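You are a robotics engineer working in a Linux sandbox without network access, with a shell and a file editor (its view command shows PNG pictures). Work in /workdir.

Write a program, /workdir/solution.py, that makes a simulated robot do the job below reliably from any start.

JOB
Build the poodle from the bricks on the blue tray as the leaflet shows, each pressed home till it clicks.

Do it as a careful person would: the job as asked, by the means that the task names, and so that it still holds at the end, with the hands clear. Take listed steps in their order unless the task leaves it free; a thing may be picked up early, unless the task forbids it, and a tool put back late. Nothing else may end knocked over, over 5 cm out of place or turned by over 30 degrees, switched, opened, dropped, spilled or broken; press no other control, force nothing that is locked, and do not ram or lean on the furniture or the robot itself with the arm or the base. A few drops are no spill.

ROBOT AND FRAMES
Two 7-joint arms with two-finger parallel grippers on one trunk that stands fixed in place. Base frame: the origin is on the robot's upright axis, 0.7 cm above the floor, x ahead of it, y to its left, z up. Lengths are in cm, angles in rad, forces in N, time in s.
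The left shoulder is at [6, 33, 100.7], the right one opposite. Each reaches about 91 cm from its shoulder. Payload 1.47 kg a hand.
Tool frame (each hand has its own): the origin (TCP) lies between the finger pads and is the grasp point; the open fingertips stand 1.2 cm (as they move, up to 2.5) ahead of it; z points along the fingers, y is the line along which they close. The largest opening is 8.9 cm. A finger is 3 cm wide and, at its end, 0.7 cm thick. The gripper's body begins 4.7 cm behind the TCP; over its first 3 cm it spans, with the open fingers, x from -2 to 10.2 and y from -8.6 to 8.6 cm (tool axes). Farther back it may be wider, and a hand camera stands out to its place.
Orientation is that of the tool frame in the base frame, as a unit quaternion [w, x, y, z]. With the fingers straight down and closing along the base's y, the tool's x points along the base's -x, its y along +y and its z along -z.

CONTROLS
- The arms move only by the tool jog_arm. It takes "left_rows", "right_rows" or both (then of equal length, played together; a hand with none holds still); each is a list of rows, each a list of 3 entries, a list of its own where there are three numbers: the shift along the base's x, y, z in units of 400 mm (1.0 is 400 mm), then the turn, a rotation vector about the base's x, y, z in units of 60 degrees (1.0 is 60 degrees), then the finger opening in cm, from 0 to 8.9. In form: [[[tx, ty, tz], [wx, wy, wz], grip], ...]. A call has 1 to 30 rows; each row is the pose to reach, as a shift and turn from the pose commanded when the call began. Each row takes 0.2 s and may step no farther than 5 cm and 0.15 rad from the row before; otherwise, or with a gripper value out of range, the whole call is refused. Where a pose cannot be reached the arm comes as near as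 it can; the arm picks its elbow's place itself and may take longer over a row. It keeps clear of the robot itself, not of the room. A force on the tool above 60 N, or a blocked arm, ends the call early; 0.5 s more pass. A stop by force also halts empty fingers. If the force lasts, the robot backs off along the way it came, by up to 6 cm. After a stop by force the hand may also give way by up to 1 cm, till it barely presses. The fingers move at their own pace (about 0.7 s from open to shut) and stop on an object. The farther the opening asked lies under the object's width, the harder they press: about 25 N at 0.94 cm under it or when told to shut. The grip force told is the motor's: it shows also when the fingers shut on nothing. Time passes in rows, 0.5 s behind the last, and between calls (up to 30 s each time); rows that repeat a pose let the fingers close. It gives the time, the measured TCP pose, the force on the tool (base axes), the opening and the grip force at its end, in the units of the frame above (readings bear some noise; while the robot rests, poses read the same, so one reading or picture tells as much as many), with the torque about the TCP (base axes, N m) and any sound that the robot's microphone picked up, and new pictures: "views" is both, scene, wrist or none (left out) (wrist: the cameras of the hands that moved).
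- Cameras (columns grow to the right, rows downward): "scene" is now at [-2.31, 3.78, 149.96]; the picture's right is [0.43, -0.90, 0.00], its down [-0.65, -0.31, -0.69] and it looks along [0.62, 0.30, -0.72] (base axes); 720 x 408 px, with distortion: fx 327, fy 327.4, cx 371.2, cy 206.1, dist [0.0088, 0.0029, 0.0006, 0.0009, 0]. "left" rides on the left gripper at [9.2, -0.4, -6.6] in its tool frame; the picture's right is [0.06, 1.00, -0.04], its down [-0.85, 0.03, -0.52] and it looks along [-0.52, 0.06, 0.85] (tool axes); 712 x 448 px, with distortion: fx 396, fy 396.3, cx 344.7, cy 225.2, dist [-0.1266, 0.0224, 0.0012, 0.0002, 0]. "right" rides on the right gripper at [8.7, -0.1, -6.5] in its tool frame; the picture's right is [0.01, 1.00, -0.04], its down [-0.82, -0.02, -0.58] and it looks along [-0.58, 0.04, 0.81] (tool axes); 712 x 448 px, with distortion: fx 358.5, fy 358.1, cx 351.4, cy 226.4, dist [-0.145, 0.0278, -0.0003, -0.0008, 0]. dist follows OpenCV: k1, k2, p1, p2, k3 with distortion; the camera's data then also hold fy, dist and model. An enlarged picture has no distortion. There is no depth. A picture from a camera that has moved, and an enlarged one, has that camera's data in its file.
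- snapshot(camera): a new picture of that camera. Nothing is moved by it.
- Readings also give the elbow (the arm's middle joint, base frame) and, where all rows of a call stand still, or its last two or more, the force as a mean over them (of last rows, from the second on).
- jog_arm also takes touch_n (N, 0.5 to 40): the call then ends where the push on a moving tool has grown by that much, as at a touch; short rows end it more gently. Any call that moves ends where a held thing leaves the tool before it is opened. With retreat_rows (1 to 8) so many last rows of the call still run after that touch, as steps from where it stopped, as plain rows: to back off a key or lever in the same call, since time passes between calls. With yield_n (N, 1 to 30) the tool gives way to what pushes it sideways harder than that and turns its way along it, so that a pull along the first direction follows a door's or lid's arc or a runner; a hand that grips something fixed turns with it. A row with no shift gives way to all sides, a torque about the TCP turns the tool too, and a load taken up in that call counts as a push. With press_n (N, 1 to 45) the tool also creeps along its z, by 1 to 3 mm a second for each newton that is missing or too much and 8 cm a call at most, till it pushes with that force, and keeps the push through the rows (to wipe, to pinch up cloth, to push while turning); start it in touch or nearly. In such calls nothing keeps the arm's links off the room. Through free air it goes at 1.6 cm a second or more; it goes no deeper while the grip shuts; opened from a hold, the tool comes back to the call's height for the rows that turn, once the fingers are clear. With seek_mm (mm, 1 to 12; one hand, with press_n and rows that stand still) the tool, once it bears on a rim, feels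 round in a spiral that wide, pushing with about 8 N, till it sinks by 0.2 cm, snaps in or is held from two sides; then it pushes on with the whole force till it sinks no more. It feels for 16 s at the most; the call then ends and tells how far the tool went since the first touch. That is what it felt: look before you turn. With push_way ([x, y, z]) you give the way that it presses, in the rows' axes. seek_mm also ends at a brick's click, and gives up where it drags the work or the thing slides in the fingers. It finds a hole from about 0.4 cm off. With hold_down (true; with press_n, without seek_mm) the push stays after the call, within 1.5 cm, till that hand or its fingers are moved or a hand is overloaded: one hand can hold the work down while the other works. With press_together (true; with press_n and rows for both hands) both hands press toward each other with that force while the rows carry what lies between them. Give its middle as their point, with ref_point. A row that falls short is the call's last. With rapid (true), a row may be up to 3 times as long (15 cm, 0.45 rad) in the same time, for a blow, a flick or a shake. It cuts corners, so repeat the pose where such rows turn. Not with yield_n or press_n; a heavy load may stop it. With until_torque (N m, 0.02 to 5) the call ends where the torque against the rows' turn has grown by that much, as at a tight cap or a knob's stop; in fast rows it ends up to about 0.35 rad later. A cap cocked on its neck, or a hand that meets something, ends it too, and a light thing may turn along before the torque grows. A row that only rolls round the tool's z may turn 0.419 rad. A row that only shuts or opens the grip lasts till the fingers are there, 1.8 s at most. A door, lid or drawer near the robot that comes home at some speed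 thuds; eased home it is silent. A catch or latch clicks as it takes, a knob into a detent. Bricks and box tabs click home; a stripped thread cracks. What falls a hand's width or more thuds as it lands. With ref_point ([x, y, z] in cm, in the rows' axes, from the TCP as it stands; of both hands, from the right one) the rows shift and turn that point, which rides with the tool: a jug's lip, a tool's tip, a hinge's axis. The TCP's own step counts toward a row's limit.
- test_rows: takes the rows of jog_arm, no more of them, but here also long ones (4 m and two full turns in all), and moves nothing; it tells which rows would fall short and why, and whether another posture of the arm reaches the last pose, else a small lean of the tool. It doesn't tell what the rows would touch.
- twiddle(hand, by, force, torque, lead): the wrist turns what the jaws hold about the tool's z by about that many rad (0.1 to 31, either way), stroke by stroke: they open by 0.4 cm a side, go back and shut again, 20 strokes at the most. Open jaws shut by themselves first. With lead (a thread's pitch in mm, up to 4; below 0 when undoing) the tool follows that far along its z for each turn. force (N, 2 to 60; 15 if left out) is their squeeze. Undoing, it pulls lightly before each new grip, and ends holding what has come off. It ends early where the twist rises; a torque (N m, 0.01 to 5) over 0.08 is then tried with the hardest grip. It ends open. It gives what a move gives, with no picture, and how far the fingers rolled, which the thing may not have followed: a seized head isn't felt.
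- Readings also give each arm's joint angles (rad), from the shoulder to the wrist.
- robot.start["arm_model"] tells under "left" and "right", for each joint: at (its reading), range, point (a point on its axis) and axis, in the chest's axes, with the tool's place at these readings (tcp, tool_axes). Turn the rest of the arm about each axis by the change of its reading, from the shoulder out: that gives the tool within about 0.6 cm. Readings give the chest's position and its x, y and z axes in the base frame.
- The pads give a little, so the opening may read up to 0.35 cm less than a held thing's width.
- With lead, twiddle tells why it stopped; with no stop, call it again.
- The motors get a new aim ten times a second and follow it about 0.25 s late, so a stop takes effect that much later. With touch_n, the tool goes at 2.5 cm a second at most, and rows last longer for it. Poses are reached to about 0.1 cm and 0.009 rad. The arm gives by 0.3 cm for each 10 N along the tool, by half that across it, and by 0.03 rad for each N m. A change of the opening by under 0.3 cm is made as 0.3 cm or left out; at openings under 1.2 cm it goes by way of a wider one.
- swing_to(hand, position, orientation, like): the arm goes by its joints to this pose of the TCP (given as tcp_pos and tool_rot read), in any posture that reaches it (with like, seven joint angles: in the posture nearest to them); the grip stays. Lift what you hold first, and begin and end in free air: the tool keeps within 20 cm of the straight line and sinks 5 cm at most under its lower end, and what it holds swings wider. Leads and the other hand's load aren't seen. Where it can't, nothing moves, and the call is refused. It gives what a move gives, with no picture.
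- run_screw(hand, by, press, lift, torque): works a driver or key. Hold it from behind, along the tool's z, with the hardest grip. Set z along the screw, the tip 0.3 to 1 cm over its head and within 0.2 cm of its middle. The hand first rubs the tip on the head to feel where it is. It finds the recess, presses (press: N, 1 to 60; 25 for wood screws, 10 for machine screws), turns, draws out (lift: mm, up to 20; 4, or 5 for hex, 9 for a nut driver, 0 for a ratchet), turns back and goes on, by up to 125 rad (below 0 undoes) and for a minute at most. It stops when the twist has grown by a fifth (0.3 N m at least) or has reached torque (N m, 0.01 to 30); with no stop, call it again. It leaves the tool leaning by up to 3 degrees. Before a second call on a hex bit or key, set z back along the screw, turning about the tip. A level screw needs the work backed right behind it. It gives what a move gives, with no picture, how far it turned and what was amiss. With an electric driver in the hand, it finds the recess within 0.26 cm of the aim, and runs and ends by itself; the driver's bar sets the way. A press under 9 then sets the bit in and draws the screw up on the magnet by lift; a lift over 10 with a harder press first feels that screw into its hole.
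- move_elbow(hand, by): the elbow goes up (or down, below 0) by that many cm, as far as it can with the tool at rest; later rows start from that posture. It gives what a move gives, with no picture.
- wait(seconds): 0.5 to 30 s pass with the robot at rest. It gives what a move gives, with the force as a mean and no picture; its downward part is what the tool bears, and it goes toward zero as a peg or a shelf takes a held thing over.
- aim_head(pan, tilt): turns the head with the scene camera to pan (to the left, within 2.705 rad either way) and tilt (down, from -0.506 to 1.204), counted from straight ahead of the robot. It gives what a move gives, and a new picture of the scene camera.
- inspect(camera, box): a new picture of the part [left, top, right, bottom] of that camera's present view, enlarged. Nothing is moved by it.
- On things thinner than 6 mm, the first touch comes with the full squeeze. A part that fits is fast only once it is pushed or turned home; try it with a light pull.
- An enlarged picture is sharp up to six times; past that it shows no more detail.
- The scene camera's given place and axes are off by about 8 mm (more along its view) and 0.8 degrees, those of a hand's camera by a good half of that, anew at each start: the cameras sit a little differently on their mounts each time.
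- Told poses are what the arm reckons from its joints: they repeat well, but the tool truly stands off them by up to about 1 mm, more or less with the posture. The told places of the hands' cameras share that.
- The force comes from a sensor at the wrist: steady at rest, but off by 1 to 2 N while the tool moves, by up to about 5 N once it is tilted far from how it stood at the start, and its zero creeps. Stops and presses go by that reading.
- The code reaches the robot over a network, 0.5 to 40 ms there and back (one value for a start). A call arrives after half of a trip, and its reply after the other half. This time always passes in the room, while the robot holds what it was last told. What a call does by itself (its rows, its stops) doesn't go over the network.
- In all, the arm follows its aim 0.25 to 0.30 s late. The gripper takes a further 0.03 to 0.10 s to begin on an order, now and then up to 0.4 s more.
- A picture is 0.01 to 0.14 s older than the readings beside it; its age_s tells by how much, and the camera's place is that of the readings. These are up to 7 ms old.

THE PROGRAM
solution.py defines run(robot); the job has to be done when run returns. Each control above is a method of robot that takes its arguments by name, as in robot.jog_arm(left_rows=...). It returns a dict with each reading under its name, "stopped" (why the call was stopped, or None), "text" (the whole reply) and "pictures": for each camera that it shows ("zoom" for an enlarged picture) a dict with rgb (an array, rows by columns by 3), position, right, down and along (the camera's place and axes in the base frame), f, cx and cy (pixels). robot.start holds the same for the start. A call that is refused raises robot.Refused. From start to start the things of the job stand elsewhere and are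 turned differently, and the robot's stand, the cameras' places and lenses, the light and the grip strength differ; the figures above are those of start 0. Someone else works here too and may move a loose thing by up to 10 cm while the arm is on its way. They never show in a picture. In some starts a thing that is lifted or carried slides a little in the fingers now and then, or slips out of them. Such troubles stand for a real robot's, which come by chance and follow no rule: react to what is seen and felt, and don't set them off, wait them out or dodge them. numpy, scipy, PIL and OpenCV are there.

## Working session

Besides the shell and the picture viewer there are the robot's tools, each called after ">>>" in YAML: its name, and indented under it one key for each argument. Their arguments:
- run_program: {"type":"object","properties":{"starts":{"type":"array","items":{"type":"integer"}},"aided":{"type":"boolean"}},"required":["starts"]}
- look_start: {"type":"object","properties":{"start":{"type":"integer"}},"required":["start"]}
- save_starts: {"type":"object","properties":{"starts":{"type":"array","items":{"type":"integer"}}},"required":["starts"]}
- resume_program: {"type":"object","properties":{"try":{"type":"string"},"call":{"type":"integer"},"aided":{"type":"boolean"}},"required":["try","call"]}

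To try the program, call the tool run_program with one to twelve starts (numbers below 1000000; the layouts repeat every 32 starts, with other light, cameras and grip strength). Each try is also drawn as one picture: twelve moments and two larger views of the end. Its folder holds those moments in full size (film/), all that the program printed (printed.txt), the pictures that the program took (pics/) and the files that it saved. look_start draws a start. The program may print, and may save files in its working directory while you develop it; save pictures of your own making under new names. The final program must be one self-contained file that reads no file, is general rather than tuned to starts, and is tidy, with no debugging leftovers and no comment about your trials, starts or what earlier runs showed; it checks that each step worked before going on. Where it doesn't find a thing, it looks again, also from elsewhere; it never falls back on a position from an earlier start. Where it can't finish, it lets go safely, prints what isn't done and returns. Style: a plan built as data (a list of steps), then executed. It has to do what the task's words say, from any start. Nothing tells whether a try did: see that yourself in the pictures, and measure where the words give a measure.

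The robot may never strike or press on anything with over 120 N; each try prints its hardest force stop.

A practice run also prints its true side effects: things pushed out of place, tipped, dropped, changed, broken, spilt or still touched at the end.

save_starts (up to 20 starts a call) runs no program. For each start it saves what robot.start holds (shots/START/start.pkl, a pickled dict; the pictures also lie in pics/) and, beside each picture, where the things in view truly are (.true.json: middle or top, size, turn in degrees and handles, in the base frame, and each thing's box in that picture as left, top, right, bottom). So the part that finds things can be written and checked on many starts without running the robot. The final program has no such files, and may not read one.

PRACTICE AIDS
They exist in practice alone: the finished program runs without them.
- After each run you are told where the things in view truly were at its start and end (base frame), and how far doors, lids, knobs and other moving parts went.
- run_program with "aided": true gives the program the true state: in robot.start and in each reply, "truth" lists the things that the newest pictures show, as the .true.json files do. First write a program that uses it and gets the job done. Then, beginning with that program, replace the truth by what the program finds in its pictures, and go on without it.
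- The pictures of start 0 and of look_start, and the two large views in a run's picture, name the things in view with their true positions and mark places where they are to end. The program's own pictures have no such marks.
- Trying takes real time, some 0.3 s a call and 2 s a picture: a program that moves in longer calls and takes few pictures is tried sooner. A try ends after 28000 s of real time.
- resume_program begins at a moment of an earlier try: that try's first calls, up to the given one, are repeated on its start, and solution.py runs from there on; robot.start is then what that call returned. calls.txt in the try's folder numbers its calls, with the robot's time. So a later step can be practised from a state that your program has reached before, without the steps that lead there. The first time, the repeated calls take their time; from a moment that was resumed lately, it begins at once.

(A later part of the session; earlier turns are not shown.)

>>> run_program:
  starts: [0,3,9,12,2,4,13,19]

```text
start 0: the program ran to its end; ended at 356 s after 264 calls; force stops 0; side effects: none; picture: runs/013_start0/film.png
truly, at the start (base frame, cm): white round brick middle [55.6, 46.9, 90.9], turned -125.0 degrees; white round brick middle [48.9, 8.8, 90.9], turned -25.0 degrees; pink two-by-two brick middle [64.2, 14.4, 90.9], turned 15.0 degrees; pink two-by-two brick middle [55.4, 12.4, 90.9], turned -133.0 degrees; pink two-by-six brick middle [61.5, 25.1, 90.9], turned 175.0 degrees; white two-by-three brick middle [59.7, 38.6, 90.9], turned -109.0 degrees; white round brick middle [46.3, 45.5, 90.9], turned -29.0 degrees; teal two-by-two building plate middle [64.1, 8.8, 90.2], turned 148.0 degrees; pink two-by-three brick middle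 [62.8, 46.3, 90.9], turned -149.0 degrees; black one-by-two building tile middle [39.0, 45.8, 90.0], turned -59.0 degrees; white round brick middle [41.8, 8.0, 90.9], turned -72.0 degrees; green base plate middle [45.0, 25.8, 90.2], turned -85.0 degrees; blue play tray middle [53.0, 26.7, 89.9], turned -85.0 degrees; red ring middle [61.6, -10.2, 100.2], turned -43.0 degrees; orange ring middle [61.6, -10.2, 98.1], turned -43.0 degrees
truly, at the end (base frame, cm): white round brick middle [44.9, 24.1, 101.8], turned 6.0 degrees; white round brick middle [44.2, 30.4, 91.5], turned 6.0 degrees; pink two-by-two brick middle [44.2, 30.4, 93.5], turned 6.0 degrees; pink two-by-two brick middle [44.9, 24.1, 93.4], turned -174.0 degrees; pink two-by-six brick middle [44.6, 27.3, 95.4], turned -84.0 degrees; white two-by-three brick middle [44.8, 24.9, 97.3], turned -84.0 degrees; white round brick middle [44.2, 30.4, 97.3], turned 96.0 degrees; teal two-by-two building plate middle [44.9, 24.1, 98.6], turned -174.0 degrees; pink two-by-three brick middle [45.0, 23.3, 99.9], turned -84.0 degrees; black one-by-two building tile middle [45.1, 21.7, 100.9], turned 6.0 degrees; white round brick middle [44.9, 24.1, 91.5], turned 6.0 degrees; green base plate middle [44.7, 25.7, 90.2], turned -84.0 degrees; blue play tray middle [53.0, 26.7, 89.9], turned -85.0 degrees; red ring middle [61.6, -10.2, 100.2], turned -43.0 degrees; orange ring middle [61.6, -10.2, 98.1], turned -43.0 degrees
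truly, parts that move: top drawer slides from 0 (shut) to 400 (open) mm: 40.5 at the start, 40.5 to 40.5 on the way, 40.5 at the end
done

start 3: the program ran to its end; ended at 416 s after 319 calls; force stops 0; side effects: none; picture: runs/013_start3/film.png
truly, at the start (base frame, cm): white round brick middle [61.7, 34.6, 91.9], turned 13.0 degrees; white round brick middle [47.0, 1.2, 91.9], turned 65.0 degrees; pink two-by-two brick middle [61.1, 4.1, 91.9], turned -20.0 degrees; pink two-by-two brick middle [54.6, -1.7, 91.9], turned -61.0 degrees; pink two-by-six brick middle [64.4, 14.6, 91.9], turned 146.0 degrees; white two-by-three brick middle [67.6, 26.4, 91.9], turned 42.0 degrees; white round brick middle [56.2, 35.9, 91.9], turned 9.0 degrees; teal two-by-two building plate middle [63.5, -4.3, 91.3], turned 134.0 degrees; pink two-by-three brick middle [71.3, 33.3, 91.9], turned 122.0 degrees; black one-by-two building tile middle [47.8, 38.1, 91.1], turned -96.0 degrees; white round brick middle [40.8, 1.1, 91.9], turned 114.0 degrees; red ring middle [44.2, -18.5, 101.3], turned -159.0 degrees; orange ring middle [44.2, -18.5, 99.1], turned -159.0 degrees; green base plate middle [48.1, 17.1, 91.3], turned -102.0 degrees; yellow ring middle [44.2, -18.5, 97.0], turned -159.0 degrees; green ring middle [44.2, -18.5, 94.9], turned -159.0 degrees
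truly, at the end (base frame, cm): white round brick middle [48.1, 22.7, 98.3], turned 79.0 degrees; white round brick middle [48.1, 22.7, 92.5], turned 79.0 degrees; pink two-by-two brick middle [48.1, 22.7, 94.5], turned -11.0 degrees; pink two-by-two brick middle [46.9, 16.4, 94.5], turned -101.0 degrees; pink two-by-six brick middle [47.5, 19.6, 96.4], turned 79.0 degrees; white two-by-three brick middle [47.0, 17.2, 98.3], turned 79.0 degrees; white round brick middle [46.9, 16.4, 102.8], turned 79.0 degrees; teal two-by-two building plate middle [46.9, 16.4, 99.6], turned 79.0 degrees; pink two-by-three brick middle [46.7, 15.6, 100.9], turned -101.0 degrees; black one-by-two building tile middle [46.4, 14.1, 101.9], turned -11.0 degrees; white round brick middle [46.9, 16.4, 92.5], turned 79.0 degrees; red ring middle [44.2, -18.5, 101.3], turned -159.0 degrees; green base plate middle [47.2, 18.0, 91.3], turned -101.0 degrees; orange ring middle [44.2, -18.5, 99.1], turned -159.0 degrees; yellow ring middle [44.2, -18.5, 97.0], turned -159.0 degrees; blue play tray middle [56.0, 15.7, 90.9], turned -102.0 degrees
truly, parts that move: top drawer slides from 0 (shut) to 400 (open) mm: 69.8 at the start, 69.8 to 69.8 on the way, 69.8 at the end
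done

start 9: the program ran to its end; ended at 345 s after 257 calls; force stops 0; side effects: none; picture: runs/013_start9/film.png
truly, at the start (base frame, cm): white round brick middle [51.5, 57.8, 91.6], turned -149.0 degrees; white round brick middle [51.9, 19.5, 91.6], turned -110.0 degrees; pink two-by-two brick middle [64.7, 30.9, 91.6], turned 68.0 degrees; pink two-by-two brick middle [59.5, 20.9, 91.6], turned -81.0 degrees; pink two-by-six brick middle [61.2, 38.3, 91.6], turned 83.0 degrees; white two-by-three brick middle [58.4, 57.8, 91.6], turned 51.0 degrees; white round brick middle [46.2, 58.1, 91.6], turned 34.0 degrees; teal two-by-two building plate middle [64.4, 23.6, 90.9], turned 25.0 degrees; pink two-by-three brick middle [62.2, 51.4, 91.6], turned 108.0 degrees; black one-by-two building tile middle [37.0, 55.6, 90.7], turned 108.0 degrees; white round brick middle [44.8, 18.0, 91.6], turned -130.0 degrees; green base plate middle [45.5, 35.5, 90.9], turned -80.0 degrees; red ring middle [55.7, -1.2, 100.2], turned -69.0 degrees; orange ring middle [55.7, -1.2, 98.2], turned -69.0 degrees; blue play tray middle [53.4, 37.1, 90.6], turned -80.0 degrees; yellow ring middle [55.7, -1.2, 96.2], turned -69.0 degrees
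truly, at the end (base frame, cm): white round brick middle [44.1, 40.3, 98.0], turned -82.0 degrees; white round brick middle [44.1, 40.3, 92.2], turned -82.0 degrees; pink two-by-two brick middle [45.0, 34.0, 94.1], turned 8.0 degrees; pink two-by-two brick middle [44.1, 40.3, 94.1], turned -82.0 degrees; pink two-by-six brick middle [44.5, 37.1, 96.0], turned 98.0 degrees; white two-by-three brick middle [44.9, 34.8, 98.0], turned 98.0 degrees; white round brick middle [45.0, 34.0, 102.4], turned -172.0 degrees; teal two-by-two building plate middle [45.0, 34.0, 99.2], turned 8.0 degrees; pink two-by-three brick middle [45.1, 33.2, 100.5], turned 98.0 degrees; black one-by-two building tile middle [45.3, 31.6, 101.6], turned -172.0 degrees; white round brick middle [45.0, 34.0, 92.2], turned -172.0 degrees; green base plate middle [44.7, 35.5, 90.9], turned -82.0 degrees; blue play tray middle [53.4, 37.1, 90.6], turned -80.0 degrees
truly, parts that move: top drawer slides from 0 (shut) to 400 (open) mm: 0 at the start, 0 to 0 on the way, 0 at the end
done

start 12: the program ran to its end; ended at 360 s after 269 calls; force stops 0; side effects: none; picture: runs/013_start12/film.png
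truly, at the start (base frame, cm): white round brick middle [65.3, 42.0, 90.7], turned -57.0 degrees; white round brick middle [53.2, 3.1, 90.7], turned -79.0 degrees; pink two-by-two brick middle [67.8, 8.0, 90.7], turned -53.0 degrees; pink two-by-two brick middle [62.0, 1.5, 90.7], turned 43.0 degrees; pink two-by-six brick middle [69.6, 17.5, 90.7], turned -17.0 degrees; white two-by-three brick middle [74.3, 29.8, 90.7], turned 58.0 degrees; white round brick middle [60.5, 39.7, 90.7], turned 99.0 degrees; teal two-by-two building plate middle [69.7, 3.2, 90.1], turned -149.0 degrees; pink two-by-three brick middle [72.6, 38.1, 90.7], turned -120.0 degrees; black one-by-two building tile middle [51.8, 41.4, 89.9], turned -85.0 degrees; white round brick middle [45.6, 5.3, 90.7], turned -80.0 degrees; toy box middle [67.9, -65.6, 104.2], turned -98.0 degrees; green base plate middle [53.7, 20.4, 90.1], turned -98.0 degrees; red ring middle [60.2, -14.8, 99.5], turned -49.0 degrees; orange ring middle [60.2, -14.8, 97.5], turned -49.0 degrees; yellow ring middle [60.2, -14.8, 95.5], turned -49.0 degrees
truly, at the end (base frame, cm): white round brick middle [53.9, 24.9, 97.1], turned 80.0 degrees; white round brick middle [53.9, 24.9, 91.4], turned -100.0 degrees; pink two-by-two brick middle [52.8, 18.6, 93.3], turned -100.0 degrees; pink two-by-two brick middle [53.9, 24.9, 93.3], turned 80.0 degrees; pink two-by-six brick middle [53.4, 21.7, 95.2], turned 80.0 degrees; white two-by-three brick middle [53.0, 19.4, 97.1], turned 80.0 degrees; white round brick middle [52.8, 18.6, 91.4], turned 170.0 degrees; teal two-by-two building plate middle [52.8, 18.6, 98.4], turned 170.0 degrees; pink two-by-three brick middle [52.7, 17.8, 99.7], turned -99.0 degrees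; black one-by-two building tile middle [52.4, 16.2, 100.8], turned -9.0 degrees; white round brick middle [52.8, 18.6, 101.6], turned -10.0 degrees; toy box middle [67.9, -65.6, 104.2], turned -98.0 degrees; green base plate middle [53.1, 20.2, 90.1], turned -100.0 degrees; blue play tray middle [61.6, 19.5, 89.7], turned -98.0 degrees; red ring middle [60.2, -14.8, 99.5], turned -49.0 degrees; orange ring middle [60.2, -14.8, 97.5], turned -49.0 degrees
truly, parts that move: top drawer slides from 0 (shut) to 400 (open) mm: 0 at the start, 0 to 0 on the way, 0 at the end
done

start 2: the program ran to its end; ended at 399 s after 289 calls; force stops 0; side effects: none; picture: runs/013_start2/film.png
truly, at the start (base frame, cm): white round brick middle [51.1, 42.1, 91.6], turned -107.0 degrees; white round brick middle [44.1, 5.7, 91.6], turned 147.0 degrees; pink two-by-two brick middle [60.4, 12.3, 91.6], turned -36.0 degrees; pink two-by-two brick middle [50.2, 6.2, 91.6], turned 101.0 degrees; pink two-by-six brick middle [60.9, 21.7, 91.6], turned 53.0 degrees; white two-by-three brick middle [55.9, 35.2, 91.6], turned -148.0 degrees; white round brick middle [43.1, 42.9, 91.6], turned 55.0 degrees; teal two-by-two building plate middle [58.3, 4.6, 90.9], turned -13.0 degrees; pink two-by-three brick middle [59.2, 43.6, 91.6], turned 177.0 degrees; black one-by-two building tile middle [35.2, 42.9, 90.7], turned 90.0 degrees; white round brick middle [36.6, 4.9, 91.6], turned -70.0 degrees; red ring middle [49.7, -14.3, 100.7], turned -114.0 degrees; green base plate middle [40.8, 22.6, 90.9], turned -88.0 degrees; orange ring middle [49.7, -14.3, 98.6], turned -114.0 degrees; yellow ring middle [49.7, -14.3, 96.5], turned -114.0 degrees; green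 ring middle [49.7, -14.3, 94.4], turned -114.0 degrees
truly, at the end (base frame, cm): white round brick middle [40.1, 21.2, 92.2], turned -177.0 degrees; white round brick middle [39.8, 27.6, 92.2], turned -177.0 degrees; pink two-by-two brick middle [40.1, 21.2, 94.1], turned -87.0 degrees; pink two-by-two brick middle [39.8, 27.6, 94.1], turned 93.0 degrees; pink two-by-six brick middle [39.9, 24.4, 96.0], turned -87.0 degrees; white two-by-three brick middle [40.1, 22.0, 98.0], turned -87.0 degrees; white round brick middle [40.1, 21.2, 102.4], turned -177.0 degrees; teal two-by-two building plate middle [40.1, 21.2, 99.2], turned 3.0 degrees; pink two-by-three brick middle [40.2, 20.4, 100.5], turned 93.0 degrees; black one-by-two building tile middle [40.2, 18.8, 101.6], turned 3.0 degrees; white round brick middle [39.8, 27.6, 98.0], turned 3.0 degrees; green base plate middle [40.0, 22.8, 90.9], turned -87.0 degrees; red ring middle [49.7, -14.3, 100.7], turned -114.0 degrees; orange ring middle [49.7, -14.3, 98.6], turned -114.0 degrees; yellow ring middle [49.7, -14.3, 96.5], turned -114.0 degrees; blue play tray middle [48.9, 23.2, 90.6], turned -87.0 degrees
truly, parts that move: top drawer slides from 0 (shut) to 400 (open) mm: 26.5 at the start, 26.5 to 26.5 on the way, 26.5 at the end
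done

start 4: the program ran to its end; ended at 388 s after 289 calls; force stops 0; side effects: none; picture: runs/013_start4/film.png
truly, at the start (base frame, cm): white round brick middle [61.7, 48.0, 91.8], turned -156.0 degrees; white round brick middle [57.7, 9.6, 91.8], turned 7.0 degrees; pink two-by-two brick middle [71.8, 17.3, 91.8], turned -93.0 degrees; pink two-by-two brick middle [64.6, 13.0, 91.8], turned 81.0 degrees; pink two-by-six brick middle [71.8, 26.0, 91.8], turned -33.0 degrees; white two-by-three brick middle [71.8, 48.5, 91.8], turned 99.0 degrees; white round brick middle [55.4, 49.8, 91.8], turned 49.0 degrees; teal two-by-two building plate middle [69.9, 10.7, 91.2], turned -137.0 degrees; pink two-by-three brick middle [69.5, 39.9, 91.8], turned -55.0 degrees; black one-by-two building tile middle [49.7, 48.2, 90.9], turned 96.0 degrees; white round brick middle [47.9, 11.7, 91.8], turned -94.0 degrees; green base plate middle [53.4, 27.3, 91.2], turned -91.0 degrees
truly, at the end (base frame, cm): white round brick middle [53.3, 32.3, 98.2], turned -2.0 degrees; white round brick middle [53.3, 32.3, 92.4], turned -2.0 degrees; pink two-by-two brick middle [53.3, 32.3, 94.4], turned -92.0 degrees; pink two-by-two brick middle [53.1, 25.9, 94.4], turned 88.0 degrees; pink two-by-six brick middle [53.2, 29.1, 96.3], turned -92.0 degrees; white two-by-three brick middle [53.1, 26.7, 98.2], turned -92.0 degrees; white round brick middle [53.1, 25.9, 102.7], turned 178.0 degrees; teal two-by-two building plate middle [53.1, 25.9, 99.5], turned 178.0 degrees; pink two-by-three brick middle [53.1, 25.1, 100.8], turned -92.0 degrees; black one-by-two building tile middle [53.0, 23.5, 101.8], turned 178.0 degrees; white round brick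 middle [53.1, 25.9, 92.4], turned -2.0 degrees; green base plate middle [53.1, 27.5, 91.2], turned -92.0 degrees; blue play tray middle [61.4, 27.3, 90.8], turned -91.0 degrees
truly, parts that move: top drawer slides from 0 (shut) to 400 (open) mm: 0 at the start, 0 to 0 on the way, 0 at the end
nose: the model is not where it was
done

start 13: the program ran to its end; ended at 482 s after 363 calls; force stops 0; side effects: none; picture: runs/013_start13/film.png
truly, at the start (base frame, cm): white round brick middle [50.3, 52.9, 92.1], turned 87.0 degrees; white round brick middle [45.2, 13.0, 92.1], turned 66.0 degrees; pink two-by-two brick middle [57.7, 21.2, 92.1], turned -38.0 degrees; pink two-by-two brick middle [55.5, 12.9, 92.1], turned -94.0 degrees; pink two-by-six brick middle [59.5, 32.2, 92.1], turned 5.0 degrees; white two-by-three brick middle [58.7, 39.8, 92.1], turned -77.0 degrees; white round brick middle [42.4, 51.3, 92.1], turned -3.0 degrees; teal two-by-two building plate middle [61.4, 16.4, 91.5], turned -164.0 degrees; pink two-by-three brick middle [56.1, 50.6, 92.1], turned -166.0 degrees; black one-by-two building tile middle [35.1, 49.9, 91.3], turned 92.0 degrees; white round brick middle [38.4, 11.9, 92.1], turned -39.0 degrees; red ring middle [48.4, -7.7, 101.5], turned -121.0 degrees; green base plate middle [41.6, 29.0, 91.5], turned -85.0 degrees; orange ring middle [48.4, -7.7, 99.4], turned -121.0 degrees; yellow ring middle [48.4, -7.7, 97.2], turned -121.0 degrees; blue play tray middle [49.6, 30.0, 91.2], turned -84.0 degrees
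truly, at the end (base frame, cm): white round brick middle [41.5, 27.9, 103.0], turned -84.0 degrees; white round brick middle [40.8, 34.3, 92.8], turned 96.0 degrees; pink two-by-two brick middle [41.5, 27.9, 94.7], turned 6.0 degrees; pink two-by-two brick middle [40.8, 34.3, 94.7], turned -84.0 degrees; pink two-by-six brick middle [41.1, 31.1, 96.6], turned 96.0 degrees; white two-by-three brick middle [41.4, 28.7, 98.5], turned -84.0 degrees; white round brick middle [41.5, 27.9, 92.8], turned -84.0 degrees; teal two-by-two building plate middle [41.5, 27.9, 99.8], turned -174.0 degrees; pink two-by-three brick middle [41.6, 27.1, 101.1], turned -84.0 degrees; black one-by-two building tile middle [41.7, 25.5, 102.2], turned 6.0 degrees; white round brick middle [40.8, 34.3, 98.5], turned 6.0 degrees; green base plate middle [41.3, 29.5, 91.5], turned -84.0 degrees; blue play tray middle [49.6, 30.0, 91.2], turned -84.0 degrees; red ring middle [48.4, -7.7, 101.5], turned -121.0 degrees; orange ring middle [48.4, -7.7, 99.4], turned -121.0 degrees; yellow ring middle [48.4, -7.7, 97.2], turned -121.0 degrees
truly, parts that move: top drawer slides from 0 (shut) to 400 (open) mm: 0 at the start, 0 to 0 on the way, 0 at the end
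collar: the piece does not go home
done

start 19: the program ran to its end; ended at 368 s after 267 calls; force stops 0; side effects: none; picture: runs/013_start19/film.png
truly, at the start (base frame, cm): white round brick middle [62.6, 55.4, 92.6], turned 8.0 degrees; white round brick middle [60.4, 15.9, 92.6], turned 51.0 degrees; pink two-by-two brick middle [72.1, 20.6, 92.6], turned 140.0 degrees; pink two-by-two brick middle [68.3, 15.7, 92.6], turned -116.0 degrees; pink two-by-six brick middle [72.7, 35.7, 92.6], turned 90.0 degrees; white two-by-three brick middle [68.7, 54.6, 92.6], turned 128.0 degrees; white round brick middle [55.3, 52.9, 92.6], turned 100.0 degrees; teal two-by-two building plate middle [74.9, 14.6, 91.9], turned 56.0 degrees; pink two-by-three brick middle [73.0, 46.2, 92.6], turned -117.0 degrees; black one-by-two building tile middle [48.4, 52.1, 91.7], turned 98.0 degrees; white round brick middle [53.3, 13.3, 92.6], turned 135.0 degrees; green base plate middle [54.8, 31.9, 91.9], turned -85.0 degrees
truly, at the end (base frame, cm): white round brick middle [55.4, 30.4, 103.4], turned -177.0 degrees; white round brick middle [55.4, 30.4, 93.2], turned 93.0 degrees; pink two-by-two brick middle [55.4, 30.4, 95.1], turned -177.0 degrees; pink two-by-two brick middle [55.1, 36.8, 95.1], turned -87.0 degrees; pink two-by-six brick middle [55.3, 33.6, 97.0], turned 93.0 degrees; white two-by-three brick middle [55.4, 31.2, 99.0], turned -87.0 degrees; white round brick middle [55.1, 36.8, 99.0], turned -177.0 degrees; teal two-by-two building plate middle [55.4, 30.4, 100.2], turned 3.0 degrees; pink two-by-three brick middle [55.5, 29.6, 101.5], turned -87.0 degrees; black one-by-two building tile middle [55.5, 28.0, 102.6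], turned -177.0 degrees; white round brick middle [55.1, 36.8, 93.2], turned 93.0 degrees; green base plate middle [55.4, 32.0, 91.9], turned -87.0 degrees; blue play tray middle [62.8, 32.8, 91.6], turned -85.0 degrees
truly, parts that move: top drawer slides from 0 (shut) to 400 (open) mm: 45.2 at the start, 45.2 to 45.2 on the way, 45.2 at the end
done
```

```bash
cd /workdir && ls . dev && cat dev/build.sh dev/sum.sh && wc -l dev/p*.py
```

```text
.:
dev
pics
runs
shots
solution.py
start0

dev:
a.png
armsim.py
b.png
build.sh
dbg.py
elbow.py
exp1.py
exp2.py
lib0.py
p1_vision.py
p2_find.py
p3_hand.py
p4_build.py
show.py
spy.py
stats.py
sum.sh
survey.py
sv_left.png
sv_right.png
sv_scene.png
t1.py
t10.py
t2.py
t3.py
t4.py
t5.py
t6.py
t7.py
t8.py
t9.py
tr.sh
#!/bin/bash
cd /workdir
if [ "$1" = final ]; then cat dev/p1_vision.py dev/p2_find.py dev/p3_hand.py dev/p4_build.py | grep -v '#DBG$' > solution.py
else cat dev/p1_vision.py dev/p2_find.py dev/p3_hand.py dev/p4_build.py $1 dev/spy.py > solution.py; fi
python3 -c "import solution" && wc -l solution.py
#!/bin/bash
# one-screen summary of presses for runs with this number
for r in /workdir/runs/$1_*; do t=$r/trace.txt; echo "$(basename $r) pops $(grep -c 'heard.*pop' $t) leant $(grep -c leant $t) short $(grep -c -i 'short' $t) setdown $(grep -c '# set down' $t) calib $(grep '# calib' $t | awk '{print $NF}' | tr '\n' ' ') maxseat $(grep '# seated' $t | awk '{print $NF}' | sort -n | tail -1) minsup held $(grep '# held' $t | awk '{print $NF}' | sort -n | head -1) model $(grep '# model' $t | awk '{print $NF}' | sort -n | head -1) above $(grep '# above' $t | awk '{print $NF}' | sort -n | head -1)"
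echo "   clicks: $(grep -E 'heard: |# lifted|TROUBLE' $t | sed -E "s/.*# lifted (.).*/L\1/; s/.*TROUBLE.*/T!/; s/.*'(press|touch)_n': ([0-9]+).*heard: ([a-z, ]*).*/\2\3/; s/click//; s/.*heard: /h/" | tr '\n' ' ')"; done
  372 dev/p1_vision.py
  140 dev/p2_find.py
  269 dev/p3_hand.py
  569 dev/p4_build.py
 1350 total
```

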